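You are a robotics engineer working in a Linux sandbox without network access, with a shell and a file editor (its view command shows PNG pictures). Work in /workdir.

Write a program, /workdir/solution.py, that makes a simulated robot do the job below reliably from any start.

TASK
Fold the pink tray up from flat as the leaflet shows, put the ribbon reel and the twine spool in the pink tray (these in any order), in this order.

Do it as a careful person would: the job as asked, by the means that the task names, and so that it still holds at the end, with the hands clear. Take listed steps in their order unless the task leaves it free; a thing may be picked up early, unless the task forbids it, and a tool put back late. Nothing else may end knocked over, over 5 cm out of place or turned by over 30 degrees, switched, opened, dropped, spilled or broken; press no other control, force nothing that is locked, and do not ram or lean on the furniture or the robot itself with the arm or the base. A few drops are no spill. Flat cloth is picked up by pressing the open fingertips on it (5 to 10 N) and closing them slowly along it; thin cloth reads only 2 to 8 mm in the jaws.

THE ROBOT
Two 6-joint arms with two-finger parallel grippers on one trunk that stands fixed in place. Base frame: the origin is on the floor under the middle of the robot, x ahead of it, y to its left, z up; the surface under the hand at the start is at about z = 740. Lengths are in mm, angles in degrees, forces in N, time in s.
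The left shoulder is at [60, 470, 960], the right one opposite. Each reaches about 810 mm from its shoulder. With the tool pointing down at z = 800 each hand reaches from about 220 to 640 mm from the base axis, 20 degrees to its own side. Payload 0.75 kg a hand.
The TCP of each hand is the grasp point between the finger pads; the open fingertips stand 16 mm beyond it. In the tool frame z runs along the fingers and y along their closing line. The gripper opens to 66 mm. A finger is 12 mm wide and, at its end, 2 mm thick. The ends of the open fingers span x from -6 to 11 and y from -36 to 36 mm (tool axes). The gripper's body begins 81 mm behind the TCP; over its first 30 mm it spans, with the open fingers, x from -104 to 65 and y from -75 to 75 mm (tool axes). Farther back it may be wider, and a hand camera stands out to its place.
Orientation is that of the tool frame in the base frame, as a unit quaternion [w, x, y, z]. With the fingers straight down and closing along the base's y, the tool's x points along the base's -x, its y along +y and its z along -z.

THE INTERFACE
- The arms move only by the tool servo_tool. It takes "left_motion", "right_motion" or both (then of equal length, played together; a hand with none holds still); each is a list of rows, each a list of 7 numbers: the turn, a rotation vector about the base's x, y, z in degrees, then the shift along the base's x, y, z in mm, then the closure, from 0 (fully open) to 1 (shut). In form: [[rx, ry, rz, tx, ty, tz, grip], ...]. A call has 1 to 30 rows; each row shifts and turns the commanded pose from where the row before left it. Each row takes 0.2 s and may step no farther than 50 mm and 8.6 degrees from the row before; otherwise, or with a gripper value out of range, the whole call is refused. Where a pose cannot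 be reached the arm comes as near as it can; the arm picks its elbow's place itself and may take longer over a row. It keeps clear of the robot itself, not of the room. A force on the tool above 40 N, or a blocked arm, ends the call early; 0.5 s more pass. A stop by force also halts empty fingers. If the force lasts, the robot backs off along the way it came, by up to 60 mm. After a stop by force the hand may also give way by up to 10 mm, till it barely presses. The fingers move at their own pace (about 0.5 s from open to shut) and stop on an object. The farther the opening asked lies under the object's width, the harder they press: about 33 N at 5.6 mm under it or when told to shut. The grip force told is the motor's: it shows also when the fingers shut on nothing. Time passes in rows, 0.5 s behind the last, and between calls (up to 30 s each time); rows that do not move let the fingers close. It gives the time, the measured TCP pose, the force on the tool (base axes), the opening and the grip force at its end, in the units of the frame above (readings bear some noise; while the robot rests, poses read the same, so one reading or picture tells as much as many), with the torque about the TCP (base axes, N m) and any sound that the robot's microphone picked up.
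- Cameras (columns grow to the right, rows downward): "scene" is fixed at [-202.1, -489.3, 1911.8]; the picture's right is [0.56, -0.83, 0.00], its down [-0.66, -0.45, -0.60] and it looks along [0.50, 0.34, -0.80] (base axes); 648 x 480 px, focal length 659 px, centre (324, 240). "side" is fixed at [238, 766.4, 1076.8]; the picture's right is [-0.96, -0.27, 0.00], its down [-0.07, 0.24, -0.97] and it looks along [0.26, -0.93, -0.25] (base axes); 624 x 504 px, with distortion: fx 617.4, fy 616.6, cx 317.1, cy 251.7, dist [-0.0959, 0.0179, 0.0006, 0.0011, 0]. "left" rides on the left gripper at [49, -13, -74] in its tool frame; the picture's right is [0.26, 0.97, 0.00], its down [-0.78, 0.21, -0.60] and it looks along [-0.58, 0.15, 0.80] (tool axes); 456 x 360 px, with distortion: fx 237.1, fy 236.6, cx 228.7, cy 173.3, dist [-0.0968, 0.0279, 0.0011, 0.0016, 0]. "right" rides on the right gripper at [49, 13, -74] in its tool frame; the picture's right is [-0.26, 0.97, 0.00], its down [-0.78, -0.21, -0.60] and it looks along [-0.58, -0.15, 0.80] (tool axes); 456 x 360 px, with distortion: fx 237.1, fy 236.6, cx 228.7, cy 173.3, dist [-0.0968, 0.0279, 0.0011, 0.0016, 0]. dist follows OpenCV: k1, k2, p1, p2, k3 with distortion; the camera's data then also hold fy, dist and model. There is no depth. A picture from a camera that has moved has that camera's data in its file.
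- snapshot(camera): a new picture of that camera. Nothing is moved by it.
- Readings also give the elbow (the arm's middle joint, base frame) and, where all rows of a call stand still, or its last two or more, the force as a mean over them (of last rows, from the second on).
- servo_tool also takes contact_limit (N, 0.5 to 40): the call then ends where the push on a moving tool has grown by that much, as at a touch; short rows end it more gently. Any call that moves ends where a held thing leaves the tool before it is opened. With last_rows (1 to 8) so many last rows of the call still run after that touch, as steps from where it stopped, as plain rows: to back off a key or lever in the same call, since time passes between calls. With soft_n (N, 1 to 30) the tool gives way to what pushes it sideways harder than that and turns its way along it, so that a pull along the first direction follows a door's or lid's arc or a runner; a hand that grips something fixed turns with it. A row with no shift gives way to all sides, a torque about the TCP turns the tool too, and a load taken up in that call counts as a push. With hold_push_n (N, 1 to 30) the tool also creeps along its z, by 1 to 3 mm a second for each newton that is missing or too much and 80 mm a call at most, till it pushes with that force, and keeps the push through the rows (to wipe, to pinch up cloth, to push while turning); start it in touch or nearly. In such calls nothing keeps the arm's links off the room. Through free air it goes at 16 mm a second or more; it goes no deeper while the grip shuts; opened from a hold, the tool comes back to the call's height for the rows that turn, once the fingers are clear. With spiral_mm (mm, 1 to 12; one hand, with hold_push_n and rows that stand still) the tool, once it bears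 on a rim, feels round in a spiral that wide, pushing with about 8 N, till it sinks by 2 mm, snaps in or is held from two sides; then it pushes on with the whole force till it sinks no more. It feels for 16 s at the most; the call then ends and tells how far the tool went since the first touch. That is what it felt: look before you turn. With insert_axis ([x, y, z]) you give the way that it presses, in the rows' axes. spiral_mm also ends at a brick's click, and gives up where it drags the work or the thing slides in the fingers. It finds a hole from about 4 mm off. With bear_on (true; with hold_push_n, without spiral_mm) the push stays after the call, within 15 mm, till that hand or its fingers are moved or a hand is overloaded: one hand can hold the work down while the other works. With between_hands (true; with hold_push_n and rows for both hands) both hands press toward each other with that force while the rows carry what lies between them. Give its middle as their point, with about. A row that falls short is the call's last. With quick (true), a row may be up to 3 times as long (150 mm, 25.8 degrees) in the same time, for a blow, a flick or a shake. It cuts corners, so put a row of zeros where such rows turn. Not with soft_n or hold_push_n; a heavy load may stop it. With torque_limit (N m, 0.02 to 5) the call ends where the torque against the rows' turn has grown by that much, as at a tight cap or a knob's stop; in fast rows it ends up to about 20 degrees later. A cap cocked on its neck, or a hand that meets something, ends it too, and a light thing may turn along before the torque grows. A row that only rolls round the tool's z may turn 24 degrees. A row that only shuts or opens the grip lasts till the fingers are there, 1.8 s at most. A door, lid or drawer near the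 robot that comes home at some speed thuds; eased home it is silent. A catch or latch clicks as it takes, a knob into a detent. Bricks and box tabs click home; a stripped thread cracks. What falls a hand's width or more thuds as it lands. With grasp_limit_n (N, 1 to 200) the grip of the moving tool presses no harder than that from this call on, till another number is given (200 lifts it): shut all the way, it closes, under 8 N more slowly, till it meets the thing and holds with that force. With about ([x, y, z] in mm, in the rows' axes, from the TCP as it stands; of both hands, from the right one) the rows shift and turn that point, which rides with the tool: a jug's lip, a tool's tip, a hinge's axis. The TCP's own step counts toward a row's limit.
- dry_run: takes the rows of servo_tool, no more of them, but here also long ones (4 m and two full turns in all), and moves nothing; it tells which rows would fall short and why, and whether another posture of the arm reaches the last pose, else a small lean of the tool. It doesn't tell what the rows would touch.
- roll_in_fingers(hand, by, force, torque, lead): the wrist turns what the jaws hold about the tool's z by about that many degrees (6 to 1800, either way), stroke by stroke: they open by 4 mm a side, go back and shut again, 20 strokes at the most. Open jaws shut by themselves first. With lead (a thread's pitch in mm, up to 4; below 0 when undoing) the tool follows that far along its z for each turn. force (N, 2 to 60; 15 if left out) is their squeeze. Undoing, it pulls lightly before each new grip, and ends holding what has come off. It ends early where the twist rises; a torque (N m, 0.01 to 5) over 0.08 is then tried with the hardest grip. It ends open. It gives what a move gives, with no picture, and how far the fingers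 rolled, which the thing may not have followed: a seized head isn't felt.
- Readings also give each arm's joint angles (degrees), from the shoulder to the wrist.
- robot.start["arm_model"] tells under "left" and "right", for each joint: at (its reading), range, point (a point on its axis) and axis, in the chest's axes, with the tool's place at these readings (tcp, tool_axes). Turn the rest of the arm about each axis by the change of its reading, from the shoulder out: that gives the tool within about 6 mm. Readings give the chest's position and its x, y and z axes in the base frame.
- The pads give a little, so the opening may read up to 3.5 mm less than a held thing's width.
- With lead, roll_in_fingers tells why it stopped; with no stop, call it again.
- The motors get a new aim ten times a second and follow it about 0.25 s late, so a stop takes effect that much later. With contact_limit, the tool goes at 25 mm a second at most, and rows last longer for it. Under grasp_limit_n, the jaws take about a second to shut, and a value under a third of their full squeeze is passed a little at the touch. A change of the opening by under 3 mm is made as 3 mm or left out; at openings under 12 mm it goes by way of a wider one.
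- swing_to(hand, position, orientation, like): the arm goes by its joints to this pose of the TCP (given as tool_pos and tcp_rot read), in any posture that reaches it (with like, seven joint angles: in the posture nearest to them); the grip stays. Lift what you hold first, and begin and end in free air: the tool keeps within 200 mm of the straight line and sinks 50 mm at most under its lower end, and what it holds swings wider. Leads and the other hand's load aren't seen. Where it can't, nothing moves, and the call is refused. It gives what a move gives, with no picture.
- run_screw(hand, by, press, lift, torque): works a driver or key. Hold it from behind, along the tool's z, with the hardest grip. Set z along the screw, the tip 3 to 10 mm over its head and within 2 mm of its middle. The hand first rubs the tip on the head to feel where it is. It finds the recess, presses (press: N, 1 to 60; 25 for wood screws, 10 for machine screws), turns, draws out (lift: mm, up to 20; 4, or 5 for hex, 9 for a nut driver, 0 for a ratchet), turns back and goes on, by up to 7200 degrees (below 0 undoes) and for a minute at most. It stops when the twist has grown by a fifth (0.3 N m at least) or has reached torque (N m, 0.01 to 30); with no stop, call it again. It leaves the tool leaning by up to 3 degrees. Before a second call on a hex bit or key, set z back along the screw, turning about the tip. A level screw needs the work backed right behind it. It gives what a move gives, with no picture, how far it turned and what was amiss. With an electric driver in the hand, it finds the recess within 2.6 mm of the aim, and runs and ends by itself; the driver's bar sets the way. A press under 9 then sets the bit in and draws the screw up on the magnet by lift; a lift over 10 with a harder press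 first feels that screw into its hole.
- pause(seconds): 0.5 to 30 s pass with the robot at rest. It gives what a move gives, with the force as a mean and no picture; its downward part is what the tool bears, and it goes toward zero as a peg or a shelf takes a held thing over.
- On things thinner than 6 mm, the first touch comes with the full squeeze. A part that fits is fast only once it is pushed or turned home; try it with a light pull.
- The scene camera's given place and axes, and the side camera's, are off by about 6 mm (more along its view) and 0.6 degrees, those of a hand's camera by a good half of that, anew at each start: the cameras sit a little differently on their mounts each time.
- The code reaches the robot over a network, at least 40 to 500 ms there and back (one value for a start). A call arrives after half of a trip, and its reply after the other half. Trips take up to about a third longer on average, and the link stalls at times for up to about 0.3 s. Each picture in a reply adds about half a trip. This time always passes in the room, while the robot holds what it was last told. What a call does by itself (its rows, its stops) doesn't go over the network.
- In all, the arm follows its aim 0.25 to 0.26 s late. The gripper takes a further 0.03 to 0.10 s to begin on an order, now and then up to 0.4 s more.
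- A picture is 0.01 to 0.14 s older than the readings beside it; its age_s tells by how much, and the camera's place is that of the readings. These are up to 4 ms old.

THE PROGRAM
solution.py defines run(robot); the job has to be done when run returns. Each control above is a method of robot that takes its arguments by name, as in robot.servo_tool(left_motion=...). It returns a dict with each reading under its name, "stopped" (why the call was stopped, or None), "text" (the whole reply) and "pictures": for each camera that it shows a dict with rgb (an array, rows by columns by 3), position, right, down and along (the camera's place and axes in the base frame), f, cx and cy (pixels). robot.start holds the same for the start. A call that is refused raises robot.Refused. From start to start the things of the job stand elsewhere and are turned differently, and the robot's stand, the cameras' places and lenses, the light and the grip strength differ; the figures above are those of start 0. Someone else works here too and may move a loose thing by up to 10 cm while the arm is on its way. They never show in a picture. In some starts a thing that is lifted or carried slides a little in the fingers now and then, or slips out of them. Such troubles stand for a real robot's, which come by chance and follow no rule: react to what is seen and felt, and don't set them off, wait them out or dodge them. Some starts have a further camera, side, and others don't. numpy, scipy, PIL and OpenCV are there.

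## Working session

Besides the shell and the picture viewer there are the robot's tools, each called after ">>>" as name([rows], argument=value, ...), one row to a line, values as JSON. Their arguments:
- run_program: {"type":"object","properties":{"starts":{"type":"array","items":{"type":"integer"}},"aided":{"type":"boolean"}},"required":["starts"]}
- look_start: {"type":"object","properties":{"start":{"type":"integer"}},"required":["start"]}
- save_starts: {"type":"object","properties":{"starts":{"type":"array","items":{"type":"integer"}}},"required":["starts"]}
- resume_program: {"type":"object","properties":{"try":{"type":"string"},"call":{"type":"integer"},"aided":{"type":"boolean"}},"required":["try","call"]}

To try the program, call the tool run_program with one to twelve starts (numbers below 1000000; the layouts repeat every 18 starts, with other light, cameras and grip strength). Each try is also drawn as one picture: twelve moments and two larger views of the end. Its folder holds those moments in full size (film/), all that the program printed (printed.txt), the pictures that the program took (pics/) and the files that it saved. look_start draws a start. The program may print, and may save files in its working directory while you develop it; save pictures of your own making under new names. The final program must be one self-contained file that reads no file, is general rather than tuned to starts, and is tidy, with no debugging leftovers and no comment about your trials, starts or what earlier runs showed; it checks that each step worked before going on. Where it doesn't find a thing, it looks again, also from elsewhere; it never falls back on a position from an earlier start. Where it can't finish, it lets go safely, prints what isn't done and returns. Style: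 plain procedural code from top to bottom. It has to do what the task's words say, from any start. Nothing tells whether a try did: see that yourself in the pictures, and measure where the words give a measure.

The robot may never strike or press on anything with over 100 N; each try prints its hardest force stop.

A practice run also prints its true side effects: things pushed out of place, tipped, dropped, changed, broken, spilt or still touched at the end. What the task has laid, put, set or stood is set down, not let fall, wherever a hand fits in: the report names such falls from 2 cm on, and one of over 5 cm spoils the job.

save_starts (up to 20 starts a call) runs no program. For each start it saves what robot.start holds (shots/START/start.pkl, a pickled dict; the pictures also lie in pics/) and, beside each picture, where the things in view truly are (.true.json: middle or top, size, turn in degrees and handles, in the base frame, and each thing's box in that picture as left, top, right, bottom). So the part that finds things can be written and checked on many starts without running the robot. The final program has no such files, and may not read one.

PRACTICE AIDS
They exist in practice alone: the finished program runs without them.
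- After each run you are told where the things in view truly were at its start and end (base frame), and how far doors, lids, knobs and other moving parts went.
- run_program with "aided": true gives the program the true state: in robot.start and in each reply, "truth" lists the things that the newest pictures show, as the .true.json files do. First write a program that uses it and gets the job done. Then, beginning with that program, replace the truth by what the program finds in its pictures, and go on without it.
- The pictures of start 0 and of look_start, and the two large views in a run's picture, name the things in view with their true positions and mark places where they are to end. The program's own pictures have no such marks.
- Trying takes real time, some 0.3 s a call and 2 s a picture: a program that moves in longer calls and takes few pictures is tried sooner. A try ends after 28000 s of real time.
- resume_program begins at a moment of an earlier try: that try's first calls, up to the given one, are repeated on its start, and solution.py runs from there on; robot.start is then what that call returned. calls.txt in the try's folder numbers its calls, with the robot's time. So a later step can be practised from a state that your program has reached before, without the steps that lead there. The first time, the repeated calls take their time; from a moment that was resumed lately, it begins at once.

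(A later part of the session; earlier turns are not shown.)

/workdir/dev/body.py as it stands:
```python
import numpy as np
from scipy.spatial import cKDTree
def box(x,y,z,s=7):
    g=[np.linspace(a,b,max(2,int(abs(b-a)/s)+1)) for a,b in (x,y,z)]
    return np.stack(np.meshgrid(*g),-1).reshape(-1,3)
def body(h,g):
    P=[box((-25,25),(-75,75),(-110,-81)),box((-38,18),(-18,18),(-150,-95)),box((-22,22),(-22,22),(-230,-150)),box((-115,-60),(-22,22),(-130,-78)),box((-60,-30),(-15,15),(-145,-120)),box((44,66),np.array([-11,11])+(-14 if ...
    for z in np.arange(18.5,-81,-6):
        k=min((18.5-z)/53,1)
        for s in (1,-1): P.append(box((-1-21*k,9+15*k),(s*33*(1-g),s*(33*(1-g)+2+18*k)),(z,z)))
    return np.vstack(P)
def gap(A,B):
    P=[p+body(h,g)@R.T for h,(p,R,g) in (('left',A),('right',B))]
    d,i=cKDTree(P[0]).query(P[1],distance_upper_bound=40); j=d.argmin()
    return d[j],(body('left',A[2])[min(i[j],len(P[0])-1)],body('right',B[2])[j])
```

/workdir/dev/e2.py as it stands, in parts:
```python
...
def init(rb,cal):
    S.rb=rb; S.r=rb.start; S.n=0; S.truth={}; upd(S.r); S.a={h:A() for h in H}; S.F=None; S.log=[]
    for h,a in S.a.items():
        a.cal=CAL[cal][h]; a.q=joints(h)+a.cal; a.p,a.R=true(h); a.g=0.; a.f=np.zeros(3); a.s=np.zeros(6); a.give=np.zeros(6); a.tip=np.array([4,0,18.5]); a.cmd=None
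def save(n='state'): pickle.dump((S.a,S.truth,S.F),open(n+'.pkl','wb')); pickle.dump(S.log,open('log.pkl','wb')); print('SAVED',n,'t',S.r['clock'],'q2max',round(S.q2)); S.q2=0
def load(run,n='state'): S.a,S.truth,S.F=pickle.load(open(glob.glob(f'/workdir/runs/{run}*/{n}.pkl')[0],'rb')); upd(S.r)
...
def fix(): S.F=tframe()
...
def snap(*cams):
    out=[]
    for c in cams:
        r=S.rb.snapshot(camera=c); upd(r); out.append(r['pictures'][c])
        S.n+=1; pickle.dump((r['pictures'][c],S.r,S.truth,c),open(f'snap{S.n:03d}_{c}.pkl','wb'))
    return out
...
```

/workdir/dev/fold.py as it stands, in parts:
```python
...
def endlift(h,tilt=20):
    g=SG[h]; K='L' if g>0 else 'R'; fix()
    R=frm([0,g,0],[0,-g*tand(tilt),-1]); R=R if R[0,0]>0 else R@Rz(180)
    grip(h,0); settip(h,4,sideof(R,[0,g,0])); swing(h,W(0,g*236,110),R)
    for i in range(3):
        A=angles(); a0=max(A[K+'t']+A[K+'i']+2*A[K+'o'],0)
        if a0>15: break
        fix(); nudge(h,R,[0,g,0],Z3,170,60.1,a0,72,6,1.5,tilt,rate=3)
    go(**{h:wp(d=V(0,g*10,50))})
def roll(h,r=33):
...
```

>>> resume_program(try="034_start9", call=46, aided=true)

```text
start 9: the program crashed; ended at 209 s after 39 calls; force stops 0; side effects: ct box is still touched; picture: runs/035_start9/film.png
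truly, at the start (base frame, mm): pink tray middle [352.0, 71.0, 741.0], turned -97.0 degrees; ribbon reel middle [463.0, 372.0, 750.0], turned -128.0 degrees; pink tray inside top [356.0, 70.0, 743.0], turned -97.0 degrees; twine spool middle [458.0, -329.0, 755.0], turned 75.0 degrees; pink tray right inner wall middle [326.0, -129.0, 741.0], turned to 0.0 degrees (shut 90.0, open 0.0); pink tray right wall top middle [330.0, -97.0, 741.0], turned to 0.0 degrees (shut 90.0, open 0.0); pink tray right outer wall middle [334.0, -65.0, 741.0], turned to 0.0 degrees (shut 90.0, open 0.0); pink tray right back ear middle [428.0, -75.0, 741.0], turned to 0.0 degrees (shut 90.0, open 0.0); pink tray right front ear middle [241.0, -50.0, 741.0], turned to 0.0 degrees (shut 90.0, open 0.0); pink tray left outer wall middle [370.0, 207.0, 741.0], turned to 0.0 degrees (shut 90.0, open 0.0); pink tray left front ear middle [276.0, 217.0, 741.0], turned to 0.0 degrees (shut 90.0, open 0.0); pink tray front wall middle [257.0, 83.0, 741.0], turned to 0.0 degrees (shut 90.0, open 0.0); pink tray back wall middle [447.0, 59.0, 741.0], turned to 0.0 degrees (shut 90.0, open 0.0); pink tray left wall top middle [374.0, 239.0, 741.0], turned to 0.0 degrees (shut 90.0, open 0.0); pink tray left inner wall middle [378.0, 271.0, 741.0], turned to 0.0 degrees (shut 90.0, open 0.0); pink tray left back ear middle [463.0, 192.0, 741.0], turned to 0.0 degrees (shut 90.0, open 0.0)
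truly, at the end (base frame, mm): pink tray middle [385.0, -25.0, 741.0], turned -94.0 degrees; ribbon reel middle [463.0, 372.0, 750.0], turned -128.0 degrees; pink tray inside top [388.0, -26.0, 743.0], turned -94.0 degrees; twine spool middle [458.0, -329.0, 755.0], turned 75.0 degrees; pink tray left outer wall middle [393.0, 112.0, 742.0], turned to 0.0 degrees (shut 90.0, open 0.0); pink tray right inner wall middle [372.0, -225.0, 753.0], turned to 5.8 degrees (shut 90.0, open 0.0); pink tray front wall middle [312.0, -21.0, 770.0], turned to 78.2 degrees (shut 90.0, open 0.0); pink tray back wall middle [457.0, -30.0, 770.0], turned to 78.2 degrees (shut 90.0, open 0.0); pink tray left back ear middle [470.0, 104.0, 768.0], turned to -9.4 degrees (shut 90.0, open 0.0); pink tray left wall top middle [395.0, 144.0, 742.0], turned to 0.1 degrees (shut 90.0, open 0.0); pink tray left front ear middle [309.0, 112.0, 766.0], turned to -23.0 degrees (shut 90.0, open 0.0); pink tray right wall top middle [374.0, -195.0, 743.0], turned to 14.2 degrees (shut 90.0, open 0.0); pink tray left inner wall middle [397.0, 176.0, 742.0], turned to 0.0 degrees (shut 90.0, open 0.0); pink tray right outer wall middle [376.0, -163.0, 742.0], turned to 0.3 degrees (shut 90.0, open 0.0); pink tray right front ear middle [334.0, -132.0, 775.0], turned to 80.9 degrees (shut 90.0, open 0.0); pink tray right back ear middle [421.0, -138.0, 775.0], turned to 80.3 degrees (shut 90.0, open 0.0)
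truly, parts that move: pink tray right inner wall turns from 90 (shut) to 0 (open) degrees: 0 at the start, -0.2 to 23.1 on the way, 5.8 at the end; pink tray right wall top turns from 90 (shut) to 0 (open) degrees: 0 at the start, -0.3 to 37.8 on the way, 14.2 at the end; pink tray right outer wall turns from 90 (shut) to 0 (open) degrees: 0 at the start, -0.1 to 0.3 on the way, 0.3 at the end; pink tray right back ear turns from 90 (shut) to 0 (open) degrees: 0 at the start, -9.4 to 152.7 on the way, 80.3 at the end; pink tray right front ear turns from 90 (shut) to 0 (open) degrees: 0 at the start, -35.1 to 152.7 on the way, 80.9 at the end; pink tray left outer wall turns from 90 (shut) to 0 (open) degrees: 0 at the start, 0 to 0.1 on the way, 0 at the end; pink tray left front ear turns from 90 (shut) to 0 (open) degrees: 0 at the start, -35.1 to 0 on the way, -23 at the end; pink tray front wall turns from 90 (shut) to 0 (open) degrees: 0 at the start, 0 to 149.5 on the way, 78.2 at the end
f=80 eRn=-19 f=78 n=79 |r [-86 -144 33] e[0 -1.7 -0.9] F[-0 -0 -2] g6.0
ear45 t161 @384,-25,741 y-94 eLf=-9 eLn=-23 eRf=80 eRn=43 f=78 n=84 |r [-43 -133 37] e[-1.6 0.1 -1.2] F[-5 -7 4] g6.3
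ear95 t164 @384,-25,741 y-94 eLf=-9 eLn=-23 eRf=80 eRn=94 f=78 n=85 |r [-29 -103 38] e[1 -1.3 -1.2] F[-5 -7 1] g6.0
CLOSE (np.float64(5.858301044423072), (array([ 66.,  -3., -93.]), array([-107.1,    0. ,  -78. ])))
ear158 t168 @384,-25,741 y-94 eLf=-9 eLn=-23 eRf=80 eRn=153 f=78 n=78 |r [-53 -68 37] e[2.2 -0.1 -0.1] F[4 7 -4] g6.3
CLOSE (np.float64(6.239757535813849), (array([ 66. , -17.7, -93. ]), array([-115. ,   -7.3,  -78. ])))
eardone t175 @384,-25,741 y-94 eLf=-9 eLn=-23 eRf=80 eRn=81 f=78 n=78
SAVED b t 175.2 q2max 47
WARN joints right [  29.1   23.1  122.  -143.3  -28.7    1.6] [  29.1   19.9  121.8   33.3   31.5 -174.5]
in t185 @384,-25,741 y-94 eLf=-9 eLn=-23 eRf=80 eRn=81 f=78 n=78 |r [-9 -235 2] e[-8.8 -6.3 1.7] F[-6 -15 16]
to72 t191 @384,-25,741 y-94 eLf=-9 eLn=-23 eRf=80 eRn=81 f=78 n=78 |r [-12 -191 53] e[-12.5 -0.7 -5.4] F[-5 -5 2]
free t193 @384,-25,741 y-94 eLf=-9 eLn=-23 eRf=80 eRn=81 f=78 n=78
in t197 @384,-26,741 y-94 eLf=-9 eLn=-23 eRf=80 eRn=81 f=78 n=78 |r [-9 -231 2] e[-9.2 -2.1 2.1] F[-3 -8 9]
to72 t203 @384,-25,741 y-94 Ri=23 Rt=38 eLf=-9 eLn=-23 eRf=80 eRn=81 f=78 n=78 |r [-8 -201 55] e[-8.3 -10.7 -3.4] F[-8 -14 12]
free t206 @385,-25,741 y-94 Ri=6 Rt=14 eLf=-9 eLn=-23 eRf=80 eRn=81 f=78 n=78
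SAVED c t 206.9 q2max 47
TEXT ['right hand out of reach, approached as far as the arm can: row 1 (row 1: joint 6 at its end (1 is at the shoulder); short by 6.0 mm and 1.0 degrees)']
!! t209 @385,-25,741 y-94 Ri=6 Rt=14 eLf=-9 eLn=-23 eRf=80 eRn=81 f=78 n=78 |l [-1 64 3] e[-0.5 -0.2 -0.3] F[4 -3 14] |r [-9 -217 91] e[-9.5 21.4 88.1] F[0 1 4]
Traceback (most recent call last):
  File "solution.py", line 8, in run
    roll('right')
    ~~~~^^^^^^^^^
  File "/workdir/dev/fold.py", line 89, in roll
    go(**{h:[wp(ws[0]['p']+V(0,g*25,20),Rt(40)),wp(ws[0]['p']+V(0,g*20,0))]})
    ~~^^^^^^^^^^^^^^^^^^^^^^^^^^^^^^^^^^^^^^^^^^^^^^^^^^^^^^^^^^^^^^^^^^^^^^^
  File "/workdir/dev/e2.py", line 109, in go
    if m: print('TEXT',m); st('!!'); raise RuntimeError('short')
                                     ^^^^^^^^^^^^^^^^^^^^^^^^^^^
RuntimeError: short
```

```bash
cd /workdir; sed -i 's/R\[0,0\]>0 else/R[0,0]<0 else/g' dev/fold.py; grep -n " 175\.. s" runs/035_start9/calls.txt
cat > solution.py <<'E'
import sys; sys.path.insert(0,'/workdir/dev')
from fold import *
def run(robot):
    init(robot,9); load('035','b'); fix()
    endlift('right'); save('c')
    roll('right')
    snap('side')
    save()
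E
```

```text
72:72 175.2 s servo_tool
```

>>> resume_program(try="035_start9", call=72, aided=true)

```text
start 9: the program ran to its end; ended at 221 s after 27 calls; force stops 0; side effects: ct box is still touched; picture: runs/036_start9/film.png
truly, at the start (base frame, mm): pink tray middle [352.0, 71.0, 741.0], turned -97.0 degrees; ribbon reel middle [463.0, 372.0, 750.0], turned -128.0 degrees; pink tray inside top [356.0, 70.0, 743.0], turned -97.0 degrees; twine spool middle [458.0, -329.0, 755.0], turned 75.0 degrees; pink tray right inner wall middle [326.0, -129.0, 741.0], turned to 0.0 degrees (shut 90.0, open 0.0); pink tray right wall top middle [330.0, -97.0, 741.0], turned to 0.0 degrees (shut 90.0, open 0.0); pink tray right outer wall middle [334.0, -65.0, 741.0], turned to 0.0 degrees (shut 90.0, open 0.0); pink tray right back ear middle [428.0, -75.0, 741.0], turned to 0.0 degrees (shut 90.0, open 0.0); pink tray right front ear middle [241.0, -50.0, 741.0], turned to 0.0 degrees (shut 90.0, open 0.0); pink tray left outer wall middle [370.0, 207.0, 741.0], turned to 0.0 degrees (shut 90.0, open 0.0); pink tray left front ear middle [276.0, 217.0, 741.0], turned to 0.0 degrees (shut 90.0, open 0.0); pink tray front wall middle [257.0, 83.0, 741.0], turned to 0.0 degrees (shut 90.0, open 0.0); pink tray back wall middle [447.0, 59.0, 741.0], turned to 0.0 degrees (shut 90.0, open 0.0); pink tray left wall top middle [374.0, 239.0, 741.0], turned to 0.0 degrees (shut 90.0, open 0.0); pink tray left inner wall middle [378.0, 271.0, 741.0], turned to 0.0 degrees (shut 90.0, open 0.0); pink tray left back ear middle [463.0, 192.0, 741.0], turned to 0.0 degrees (shut 90.0, open 0.0)
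truly, at the end (base frame, mm): pink tray middle [384.0, -26.0, 741.0], turned -94.0 degrees; ribbon reel middle [463.0, 372.0, 750.0], turned -128.0 degrees; pink tray inside top [388.0, -26.0, 743.0], turned -94.0 degrees; twine spool middle [458.0, -329.0, 755.0], turned 75.0 degrees; pink tray right inner wall middle [377.0, -150.0, 811.0], turned to 65.0 degrees (shut 90.0, open 0.0); pink tray left outer wall middle [393.0, 111.0, 742.0], turned to 0.0 degrees (shut 90.0, open 0.0); pink tray right wall top middle [376.0, -171.0, 790.0], turned to 24.9 degrees (shut 90.0, open 0.0); pink tray front wall middle [313.0, -21.0, 770.0], turned to 79.3 degrees (shut 90.0, open 0.0); pink tray back wall middle [455.0, -30.0, 770.0], turned to 81.5 degrees (shut 90.0, open 0.0); pink tray left back ear middle [468.0, 104.0, 768.0], turned to -9.4 degrees (shut 90.0, open 0.0); pink tray left wall top middle [395.0, 144.0, 742.0], turned to 0.1 degrees (shut 90.0, open 0.0); pink tray left front ear middle [310.0, 111.0, 767.0], turned to -23.0 degrees (shut 90.0, open 0.0); pink tray right back ear middle [419.0, -138.0, 773.0], turned to 80.4 degrees (shut 90.0, open 0.0); pink tray right front ear middle [335.0, -133.0, 774.0], turned to 81.0 degrees (shut 90.0, open 0.0); pink tray right outer wall middle [377.0, -152.0, 764.0], turned to 51.0 degrees (shut 90.0, open 0.0); pink tray left inner wall middle [397.0, 176.0, 742.0], turned to 0.0 degrees (shut 90.0, open 0.0)
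truly, parts that move: pink tray right inner wall turns from 90 (shut) to 0 (open) degrees: 0 at the start, 0 to 116.2 on the way, 65 at the end; pink tray right wall top turns from 90 (shut) to 0 (open) degrees: 0 at the start, 0 to 47.9 on the way, 24.9 at the end; pink tray right outer wall turns from 90 (shut) to 0 (open) degrees: 0 at the start, 0 to 89.6 on the way, 51 at the end; pink tray right back ear turns from 90 (shut) to 0 (open) degrees: 0 at the start, -9.4 to 152.7 on the way, 80.4 at the end; pink tray right front ear turns from 90 (shut) to 0 (open) degrees: 0 at the start, -23.1 to 152.7 on the way, 81 at the end; pink tray left outer wall turns from 90 (shut) to 0 (open) degrees: 0 at the start, 0 to 0 on the way, 0 at the end; pink tray left front ear turns from 90 (shut) to 0 (open) degrees: 0 at the start, -23.1 to 0 on the way, -23 at the end; pink tray front wall turns from 90 (shut) to 0 (open) degrees: 0 at the start, 0 to 84.9 on the way, 79.3 at the end
in t182 @384,-27,741 y-94 eLf=-9 eLn=-23 eRf=80 eRn=81 f=78 n=78 |r [1 -236 2] e[0.9 -7 1.7] F[-2 -14 14]
to72 t189 @385,-26,741 y-93 Ri=42 Rt=28 eLf=-9 eLn=-23 eRf=80 eRn=81 f=78 n=78 |r [1 -194 57] e[1.1 -3.8 -0.7] F[-6 -11 10]
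free t191 @385,-26,741 y-93 Ri=16 Rt=11 eLf=-9 eLn=-23 eRf=80 eRn=81 f=78 n=78
SAVED c t 192.3 q2max 47
up t200 @385,-26,741 y-93 Ri=29 Ro=16 Rt=22 eLf=-9 eLn=-23 eRf=80 eRn=81 f=78 n=78 |r [2 -187 59] e[2 -3.6 -1.2] F[-0 -2 -6]
up t202 @385,-26,741 y-93 Ri=35 Ro=48 Rt=27 eLf=-9 eLn=-23 eRf=80 eRn=81 f=78 n=78 |r [3 -138 90] e[3.2 -3.8 0.3] F[-4 -5 2] g18.0
up t205 @385,-26,741 y-93 Ri=38 Ro=85 Rt=29 eLf=-9 eLn=-23 eRf=88 eRn=88 f=77 n=78 |r [5 -76 86] e[4.9 -1.2 3 ] F[-4 -6 3] g58.5
c90 t207 @385,-26,741 y-93 Ri=45 Ro=87 Rt=43 eLf=-9 eLn=-23 eRf=89 eRn=89 f=77 n=78 |r [5 -67 70] e[5.3 0.8 5.3] F[-3 -5 3] g58.8
c120 t209 @385,-26,741 y-93 Ri=67 Ro=87 Rt=48 eLf=-9 eLn=-23 eRf=89 eRn=89 f=78 n=78 |r [5 -69 52] e[4.9 2.5 5 ] F[-2 -4 5] g58.8
c135 t210 @385,-26,741 y-93 Ri=80 Ro=88 Rt=44 eLf=-9 eLn=-23 eRf=89 eRn=89 f=78 n=78 |r [5 -72 45] e[4.8 4.4 6.6] F[-2 -4 5] g58.8
backed t212 @385,-26,741 y-93 Ri=88 Ro=88 Rt=41 eLf=-9 eLn=-23 eRf=89 eRn=89 f=78 n=78 |r [4 -75 43] e[3.8 0.7 4.4] F[-4 -6 6] g36.3
g22 t214 @385,-26,741 y-93 Ri=107 Ro=89 Rt=35 eLf=-9 eLn=-23 eRf=89 eRn=89 f=79 n=79 |r [4 -86 41] e[4.1 1.8 13.3] F[-7 -9 16] g25.5
g12 t216 @385,-26,741 y-93 Ri=113 Ro=89 Rt=36 eLf=-9 eLn=-23 eRf=89 eRn=89 f=80 n=80 |r [4 -94 41] e[4.3 4.5 15.1] F[2 4 9] g20.7
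shut t217 @385,-26,741 y-93 Ri=116 Ro=90 Rt=42 eLf=-9 eLn=-23 eRf=90 eRn=90 f=81 n=81 |r [4 -96 41] e[4.5 2.5 15 ] F[-5 -7 15] g16.5
rolled t221 @384,-26,741 y-94 Ri=65 Ro=51 Rt=25 eLf=-9 eLn=-23 eRf=80 eRn=81 f=82 n=79
SAVED state t 220.9 q2max 47
```

```bash
cd /workdir; cat solution.py; echo ------; cat dev/e2.py; echo ------; cat dev/fold.py
```

```text
import sys; sys.path.insert(0,'/workdir/dev')
from fold import *
def run(robot):
    init(robot,9); load('035','b'); fix()
    endlift('right'); save('c')
    roll('right')
    snap('side')
    save()
------
import numpy as np, pickle, json, cv2, os, re, glob
from kin import *
import body
np.set_printoptions(precision=1,suppress=True,linewidth=200)
H=('left','right')
class S: pass
CAL={9:{'left':np.array([2.01,-0.86,1.39,-2.83,-3.27,-1.21]),'right':np.array([-2.39,-0.96,0.46,6.35,1.11,-2.37])}}
KP=np.array([85,210,210,30,65,10.4])
def trail(h,q,s):
    G=gravity(h,q); return np.array([0,.106,.13,.45,.15,0])*G-[0,.09,0,0,0,0]-(np.array([.23,.24,.35,.1,.11,.39])+np.array([0,.046,.016,0,0,0])*abs(G))*s
LO=np.array([-175,-104,2,-175,-105,-175]); HI=np.array([175,70,178,175,126,175])
class A: pass
def joints(h): return np.delete(S.r[h+'_joint angles'],2)
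def true(h): return fk6(h,joints(h)+S.a[h].cal)[:2]
def init(rb,cal):
    S.rb=rb; S.r=rb.start; S.n=0; S.truth={}; upd(S.r); S.a={h:A() for h in H}; S.F=None; S.log=[]
    for h,a in S.a.items():
        a.cal=CAL[cal][h]; a.q=joints(h)+a.cal; a.p,a.R=true(h); a.g=0.; a.f=np.zeros(3); a.s=np.zeros(6); a.give=np.zeros(6); a.tip=np.array([4,0,18.5]); a.cmd=None
def save(n='state'): pickle.dump((S.a,S.truth,S.F),open(n+'.pkl','wb')); pickle.dump(S.log,open('log.pkl','wb')); print('SAVED',n,'t',S.r['clock'],'q2max',round(S.q2)); S.q2=0
def load(run,n='state'): S.a,S.truth,S.F=pickle.load(open(glob.glob(f'/workdir/runs/{run}*/{n}.pkl')[0],'rb')); upd(S.r)
def upd(r):
    for t in r.get('truth',[]): S.truth[t['name'].replace('pink tray ','')]=t
    if 'left_tool_pos' in r: S.r=r
def tframe():
    t=S.truth['pink tray']; a=t['yaw']; a=a if a>0 else a+180
    return np.array(t['centre'][:2]+[740.]),Rz(a-90),a-90
def frame(): return S.F or tframe()
def fix(): S.F=tframe()
def W(x,y,z): c,F,_=frame(); return c+F@np.array([x,y,z],float)
def V(x,y,z): return frame()[1]@np.array([x,y,z],float)
def Lc(p): c,F,_=frame(); return F.T@(np.array(p)-c)
def T(hd,tilt,roll=0): return tool(frame()[2]+hd,tilt,roll)
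def frm(y,z):
    z=unit(z); y=unit(np.array(y)-z*(np.array(y)@z)); return frame()[1]@np.array([np.cross(y,z),y,z]).T
def angles():
    o={}
    for n,t in S.truth.items():
        if 'now' not in t: continue
        k=n.split(); flip=S.truth['pink tray']['yaw']<0
        sd={'right':'L','left':'R'} if not flip else {'right':'R','left':'L'}
        fb={'front':'f','back':'n'} if not flip else {'front':'n','back':'f'}
        if k[1]=='wall' and k[0] in fb: o[fb[k[0]]]=t['now']
        elif k[-1]=='ear': o['e'+sd[k[0]]+fb[k[1]]]=t['now']
        else: o[sd[k[0]]+{'outer':'o','wall':'t','inner':'i'}[k[1]]]=t['now']
    return o
def tipnow(h): p,R=true(h); return p+R@S.a[h].tip
def tipdes(h): a=S.a[h]; return a.p+a.R@a.tip
def force(h): return np.array(S.r[h+'_contact_force'])@frame()[1]
def st(tag='',hands=H):
    a=angles(); t=S.truth['pink tray']
    s=f"{tag} t{S.r['clock']:.0f} @{t['centre'][0]:.0f},{t['centre'][1]:.0f},{t['centre'][2]:.0f} y{t['yaw']:.0f}"+(f" t{t['tilt']} " if t['tilt'] else ' ')+' '.join(f'{k}={a[k]:.0f}' for k in sorted(a) if abs(a[k])>=.6)
    for h in hands:
        s+=f" |{h[0]} {Lc(tipnow(h)).round()} e{frame()[1].T@(tipnow(h)-tipdes(h))} F{force(h).round()}"+(f" g{S.r[h+'_finger_gap']}" if .3<S.r[h+'_finger_gap']<65 else '')
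    if S.r.get('stopped'): s+=' STOP '+S.r['stopped'][:70]
    for k in S.r:
        if 'sound' in k or 'hear' in k: s+=f' {k}: {S.r[k]}'
    print(re.sub(r'\.([ \]])',r'\1',re.sub(r'\[ +','[',re.sub(r' +',' ',s))))
def snap(*cams):
    out=[]
    for c in cams:
        r=S.rb.snapshot(camera=c); upd(r); out.append(r['pictures'][c])
        S.n+=1; pickle.dump((r['pictures'][c],S.r,S.truth,c),open(f'snap{S.n:03d}_{c}.pkl','wb'))
    return out
def near(h,p,R,q0):
    s=ik(h,p,R)
    if not s: raise ValueError(f'{h} cannot reach {p}')
    return min([q0+wrap(q-q0) for q in s],key=lambda q:np.abs(q-q0).sum()+1000*((q<LO)|(q>HI)).sum())
def swing(h,p,R,branch=None):
    a=S.a[h]; p=np.array(p)-R@a.tip
    q=min(ik(h,p,R),key=lambda q:abs(q[3])+.3*abs(q[5])+1000*((q<LO)|(q>HI)).sum()) if branch is None else ik(h,p,R)[branch]
    a.s=np.sign(q-a.q); qc=q-a.cal-trail(h,q,a.s); a.cmd=fk6(h,qc)[:2]
    upd(S.rb.swing_to(hand=h,position=[float(x) for x in a.cmd[0]],orientation=matq(a.cmd[1]),like=[float(x) for x in np.insert(qc,2,0)]))
    a.p,a.R,a.q,a.f,a.give=p,R,q,np.zeros(3),np.zeros(6)
    if abs(joints(h)+a.cal-q).max()>3: print('swing',h,q.round(),(joints(h)+a.cal).round())
def wp(p=None,R=None,g=None,f=None,d=None): return dict(p=p,R=R,g=g,f=f,d=d)
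def go(left=None,right=None,step=25,turn=7,**kw):
    ways={h:([w] if isinstance(w,dict) else w) for h,w in (('left',left),('right',right)) if w is not None}
    cur={h:(tipdes(h),S.a[h].R,S.a[h].g,S.a[h].f) for h in ways}; rows={h:[] for h in ways}; worst=(99,0)
    for i in range(max(len(w) for w in ways.values())):
        tg={}
        for h in ways:
            w=ways[h][i] if i<len(ways[h]) else wp(); t=[cur[h][k] if w[n] is None else w[n] for k,n in enumerate('pRgf')]
            if w['d'] is not None: t[0]=t[0]+w['d']
            tg[h]=t
        rv={h:Rot.from_matrix(tg[h][1]@cur[h][1].T).as_rotvec() for h in ways}
        n=max(1,int(np.ceil(max(max(np.linalg.norm(tg[h][0]-cur[h][0])/step,np.degrees(np.linalg.norm(rv[h]))/turn,np.linalg.norm(tg[h][3]-cur[h][3])/6,abs(tg[h][2]-cur[h][2])*8*abs(getattr(S.a[h],'side',0))) for h in ways)-1e-6)))
        for h in ways:
            a=S.a[h]
            for k in range(1,n+1):
                t=cur[h][0]+(tg[h][0]-cur[h][0])*k/n; a.R=Rot.from_rotvec(rv[h]*k/n).as_matrix()@cur[h][1]; a.f=cur[h][3]+(tg[h][3]-cur[h][3])*k/n; a.g=tg[h][2]; sd=getattr(a,'side',0)
                if sd: a.g=cur[h][2]+(tg[h][2]-cur[h][2])*k/n; a.tip=np.array([a.tip[0],sd*(33*(1-a.g)+1),18.5])
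                a.p=t-a.R@a.tip
                q=near(h,a.p,a.R,a.q); _,_,pts,ax=fk6(h,q)
                if abs(q-a.q).max()>25 or (q<LO).any() or (q>HI).any(): print('WARN joints',h,q,a.q)
                give=np.degrees(np.cross(ax,t-pts)@a.f/1000/KP)
                a.s=np.clip((q-a.q)/.06,-1,1); a.q=q; a.give=give
                qc=q-a.cal+give-trail(h,q,a.s); c=fk6(h,qc)[:2]; S.q2=max(getattr(S,'q2',0),qc[1])
                rows[h].append([float(x) for x in np.r_[np.degrees(Rot.from_matrix(c[1]@a.cmd[1].T).as_rotvec()),c[0]-a.cmd[0],a.g].round(4)]); a.cmd=c
        cur=tg
        d,w=body.gap(*[(S.a[h].p,S.a[h].R,S.a[h].g) for h in H])
        if d<worst[0]: worst=(d,w)
    if worst[0]<12: print('CLOSE',worst)
    N=len(next(iter(rows.values())))
    for i in range(0,N,30):
        upd(S.rb.servo_tool(**{h+'_motion':r[i:i+30] for h,r in rows.items()},**kw))
        S.log.append(({h:(a.cmd,a.q,a.give,a.s,a.f,a.tip,a.cal) for h,a in S.a.items()},{k:v for k,v in S.r.items() if k not in('truth','pictures')}))
        if S.r['stopped']: st('!!'); print(S.r['stopped']); raise RuntimeError('stopped')
        m=[l for l in S.r['text'].split('\n') if re.search('short|reach|near as|clear of',l)]
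        if m: print('TEXT',m); st('!!'); raise RuntimeError('short')
    return True
def low(R): return np.array([4,34*(1 if R[2,1]<0 else -1),18.5])
------
from e2 import *
SG={'left':1,'right':-1}; OT={'left':'right','right':'left'}
Z3=np.zeros(3); P=21
def sind(a): return np.sin(np.radians(a))
def cosd(a): return np.cos(np.radians(a))
def tand(a): return np.tan(np.radians(a))
def settip(h,x,side=0):
    a=S.a[h]; a.side=side; a.tip=np.array([x,side*(33*(1-a.g)+1),18.5])
def grip(h,g):
    a=S.a[h]; a.side=0; go(**{h:[wp(g=float(g))]*3})
def sideof(R,d): return np.sign(R[:,1]@V(*d))
def hold(k,x,y,tilt=25,P=P):
    R=T(-SG[k]*90,tilt,180); grip(k,1); settip(k,-1)
    swing(k,W(x,y,120),R); go(**{k:[wp(W(x,y,12))]})
    go(**{k:[wp(W(x,y,3)),wp(f=V(0,0,-P))]},step=5)
def unhold(k):
    go(**{k:[wp(f=Z3),wp(d=V(0,0,120)),wp(d=V(0,SG[k]*120,0))]})
def both(h,ws,step=6):
    k=OT[h]; p=S.a[k].f[2]; go(**{h:ws,k:[wp() if w['f'] is None else wp(f=np.array([0,0,p])-w['f']*[1,1,0]) for w in ws]},step=step)
def mom(a): return min(a,.44*a+7.3)
def nudge(h,R,d,at,hinge,L,a0,to,N,K,tilt,rate=1.5):
    """d outward direction (tray frame), at lateral offset vector"""
    d=np.array(d,float); up=np.array([0,0,1.]); o=min(L*sind(a0),12)
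    def pt(u,z): return W(*(at+d*u+up*z))
    def edge(a): return pt(hinge+L*cosd(a)+1.5*sind(a)-o*sind(tilt),1.5+L*sind(a)-1.5*cosd(a)-o*cosd(tilt))
    def frc(a,n,t): return V(*(-d*(n*cosd(a)+t*sind(a))+up*(t*cosd(a)-n*sind(a))))
    e=edge(a0); D=V(*d); dn=V(0,0,-4.)*(L*sind(a0)<12)
    go(**{h:[wp(e+6*D+[0,0,10],R,f=Z3)]})
    both(h,[wp(e+5*D+[0,0,4]),wp(e+5*D),wp(f=dn),wp(e+2*D,f=dn-2*D),wp(e-D,f=dn-3*D),wp(f=dn-N*.7*D),wp(f=dn-N*D),wp()]); st('in',[h])
    both(h,[wp(f=dn*(1-i/2)-N*D) for i in (1,2)]+[wp(edge(a),f=frc(a,N,K*min(a-a0,mom(a))/L)) for a in np.arange(a0+rate,to+.1,rate)]); st(f'to{to:.0f}',[h])
    both(h,[wp(edge(to)+frc(to,-10,0),f=Z3),wp(edge(to)+frc(to,-18,0)),wp(edge(to/2)+frc(to/2,-18,0))],step=12); st('free',[])
def wall(s,h,lean=0,tilt=8,N=10,K=4.5,top=156):
    k=OT[h]; g=SG[h]; key='f' if s>0 else 'n'; fix()
    y=max(-90,-85-frame()[0][1]); hold(k,-s*30,y+40)
    def Rt(t,l=20): return frm([g,0,0],[-s*tand(t),-g*tand(l),-1])
    def pt(a,y,r,o=0): return W(s*(66.4+r*cosd(a)+o*sind(a)),y,1.5+r*sind(a)-o*cosd(a))
    def frc(a,n,t): return V(-s*(n*cosd(a)+t*sind(a)),0,-n*sind(a)+t*cosd(a))
    R=Rt(tilt,lean); grip(h,0); settip(h,4+5*(lean>3),sideof(R,[s,0,0]))
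    swing(h,W(s*125,y,90),R)
    for i in range(4):
        a0=max(angles()[key],0)
        if a0>11: break
        fix(); nudge(h,R,[s,0,0],np.array([0,y,0]),66.4,58.5,a0,34+a0,N,K,tilt)
    else: raise RuntimeError('no lift')
    fix(); ws=[]
    for a in np.arange(a0,top+.1,3):
        t=np.interp(a,[40,130],[tilt,30]); tq=K*min(mom(a),a-a0)
        p=pt(a,y,58.5,1.5)+12*V(-s*sind(t),0,-cosd(t)) if a<90-t else pt(a,y,46.5,1.5)
        ws.append((a,wp(p,Rt(t,np.interp(a,[30,90],[lean,20])),f=frc(a,np.interp(a,[a0,a0+5,40,70],[2,5,5,0]),tq/np.interp(a,[70,90],[58,46.5])))))
    go(**{h:[wp(ws[0][1]['p']+V(s*8,0,0))]})
    for lo,hi in ((0,92),(92,180)):
        w=[x for x in ws if lo<=x[0]<hi]; both(h,[x[1] for x in w]); st(f'fold{w[-1][0]:.0f}',[h])
    both(h,[wp(pt(a,y,46.5,1.5),f=frc(a,0,K*max(a-90,0)/46.5)) for a in np.arange(top-6,69,-6)])
    go(**{h:[wp(d=V(0,0,70)),wp(d=V(0,g*130,0))]}); unhold(k); st('done',[])
def ear(s,h,top=158,r=40,zt=34,th=84):
    g=SG[h]; fix(); key='e'+('L' if g>0 else 'R')+('f' if s>0 else 'n'); a0=angles()[key]
    def pose(a,dz=0):
        up=np.array([s*cosd(th),0,sind(th)]); inw=np.array([-s*sind(th),0,cosd(th)]); e=np.array([0,g,0])*cosd(a)+inw*sind(a)
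        x=-s*e*np.array([1,1,0]); x=unit(x); x=-x; z=np.array([0,0,-1.])
        return W(*(np.array([s*66.4,g*105,1.5])+up*zt+e*r+[0,0,dz])),frame()[1]@np.array([x,np.cross(z,x),z]).T
    grip(h,1-40/66); settip(h,4); p,R=pose(a0,90); swing(h,p,R)
    go(**{h:[wp(*pose(a0))]}); grip(h,1-7/66); st('fork',[h])
    for lo,hi in ((a0,45),(45,95),(95,top)):
        go(**{h:[wp(*pose(a)) for a in np.linspace(lo,hi,10)[1:]]}); st(f'ear{hi}',[h])
    snap('side')
    go(**{h:[wp(*pose(a)) for a in np.linspace(top,85,10)[1:]]}); grip(h,1-25/66)
    go(**{h:[wp(d=V(0,0,80))]}); st('eardone',[])
def chain(o,c,r):
    e=lambda a:np.array([cosd(a),sind(a)])
    return np.array([108.2,1.5])+58*e(o)+6.9*e(o+c/2)+r*e(o+c)+1.5*e(o+c-90)
def endlift(h,tilt=20):
    g=SG[h]; K='L' if g>0 else 'R'; fix()
    R=frm([0,g,0],[0,-g*tand(tilt),-1]); R=R if R[0,0]<0 else R@Rz(180)
    grip(h,0); settip(h,4,sideof(R,[0,g,0])); swing(h,W(0,g*236,110),R)
    for i in range(3):
        A=angles(); a0=max(A[K+'t']+A[K+'i']+2*A[K+'o'],0)
        if a0>15: break
        fix(); nudge(h,R,[0,g,0],Z3,170,60.1,a0,72,6,1.5,tilt,rate=3)
    go(**{h:wp(d=V(0,g*10,50))})
def roll(h,r=33):
    g=SG[h]; K='L' if g>0 else 'R'; fix(); A=angles(); o0,c0=A[K+'o'],A[K+'t']+A[K+'i']
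    def Rt(t): R=frm([0,g,0],[0,-g*tand(t),-1]); return R if R[0,0]<0 else R@Rz(180)
    def p(q): return W(0,g*q[0],max(q[1],3))
    grip(h,1); settip(h,4,sideof(Rt(40),[0,-g,0])); ws=[]
    for k in np.linspace(0,1,25):
        o=o0+(92-o0)*k; c=c0+(58-c0)*k; t=np.interp(o,[30,92],[40,20])
        q=chain(o,c,r) if o+c>110-t else chain(o,c,57)-(57-r)*np.array([sind(t-20),cosd(t-20)])
        ws.append(wp(p(q),Rt(t),g=np.interp(o,[45,85],[1,.1])))
    go(**{h:[wp(ws[0]['p']+V(0,g*25,20),Rt(40)),wp(ws[0]['p']+V(0,g*20,0))]})
    for a,b in ((0,8),(8,16),(16,25)): both(h,ws[a:b],8); st('up',[h])
    snap('side')
    for cs in ((66,74,82,90),(100,110,120),(128,135)):
        both(h,[wp(p(chain(92,c,r)),Rt(np.interp(c,[58,135],[20,3]))) for c in cs]); st(f'c{cs[-1]}',[h])
    snap('side',h)
    both(h,[wp(g=1-36/66)]); st('backed',[h])
    both(h,[wp(p((88,28)),Rt(0),g=1-22/66)],4); st('g22',[h])
    both(h,[wp(p((98,26)),g=1-12/66)],4); st('g12',[h])
    grip(h,1); st('shut',[h]); snap('side',h)
    grip(h,.6); go(**{h:[wp(d=V(0,0,90))]}); st('rolled',[])
def drag(goal,u=130):
    fix(); c,F,yaw=frame()
    for h in H: settip(h,9); swing(h,W(0,SG[h]*u,110),T(-SG[h]*80,20))
    go(**{h:[wp(g=1.),wp(W(0,SG[h]*u,12))] for h in H})
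    go(**{h:[wp(W(0,SG[h]*u,3)),wp(f=V(0,0,-3))] for h in H},step=5)
    ways={h:[] for h in H}; d=unit(goal-c)*1.5
    for k in np.linspace(0,1,7)[1:]:
        for h in H:
            r=Rz(-yaw*k); ways[h].append(wp(c+(goal-c)*k+r@F@[0,SG[h]*u,3],r@S.a[h].R,f=V(0,0,-3)+d))
    go(**ways,step=10); st('dragged')
    go(**{h:[wp(f=np.zeros(3)),wp(d=V(0,0,110))] for h in H}); fix()
```

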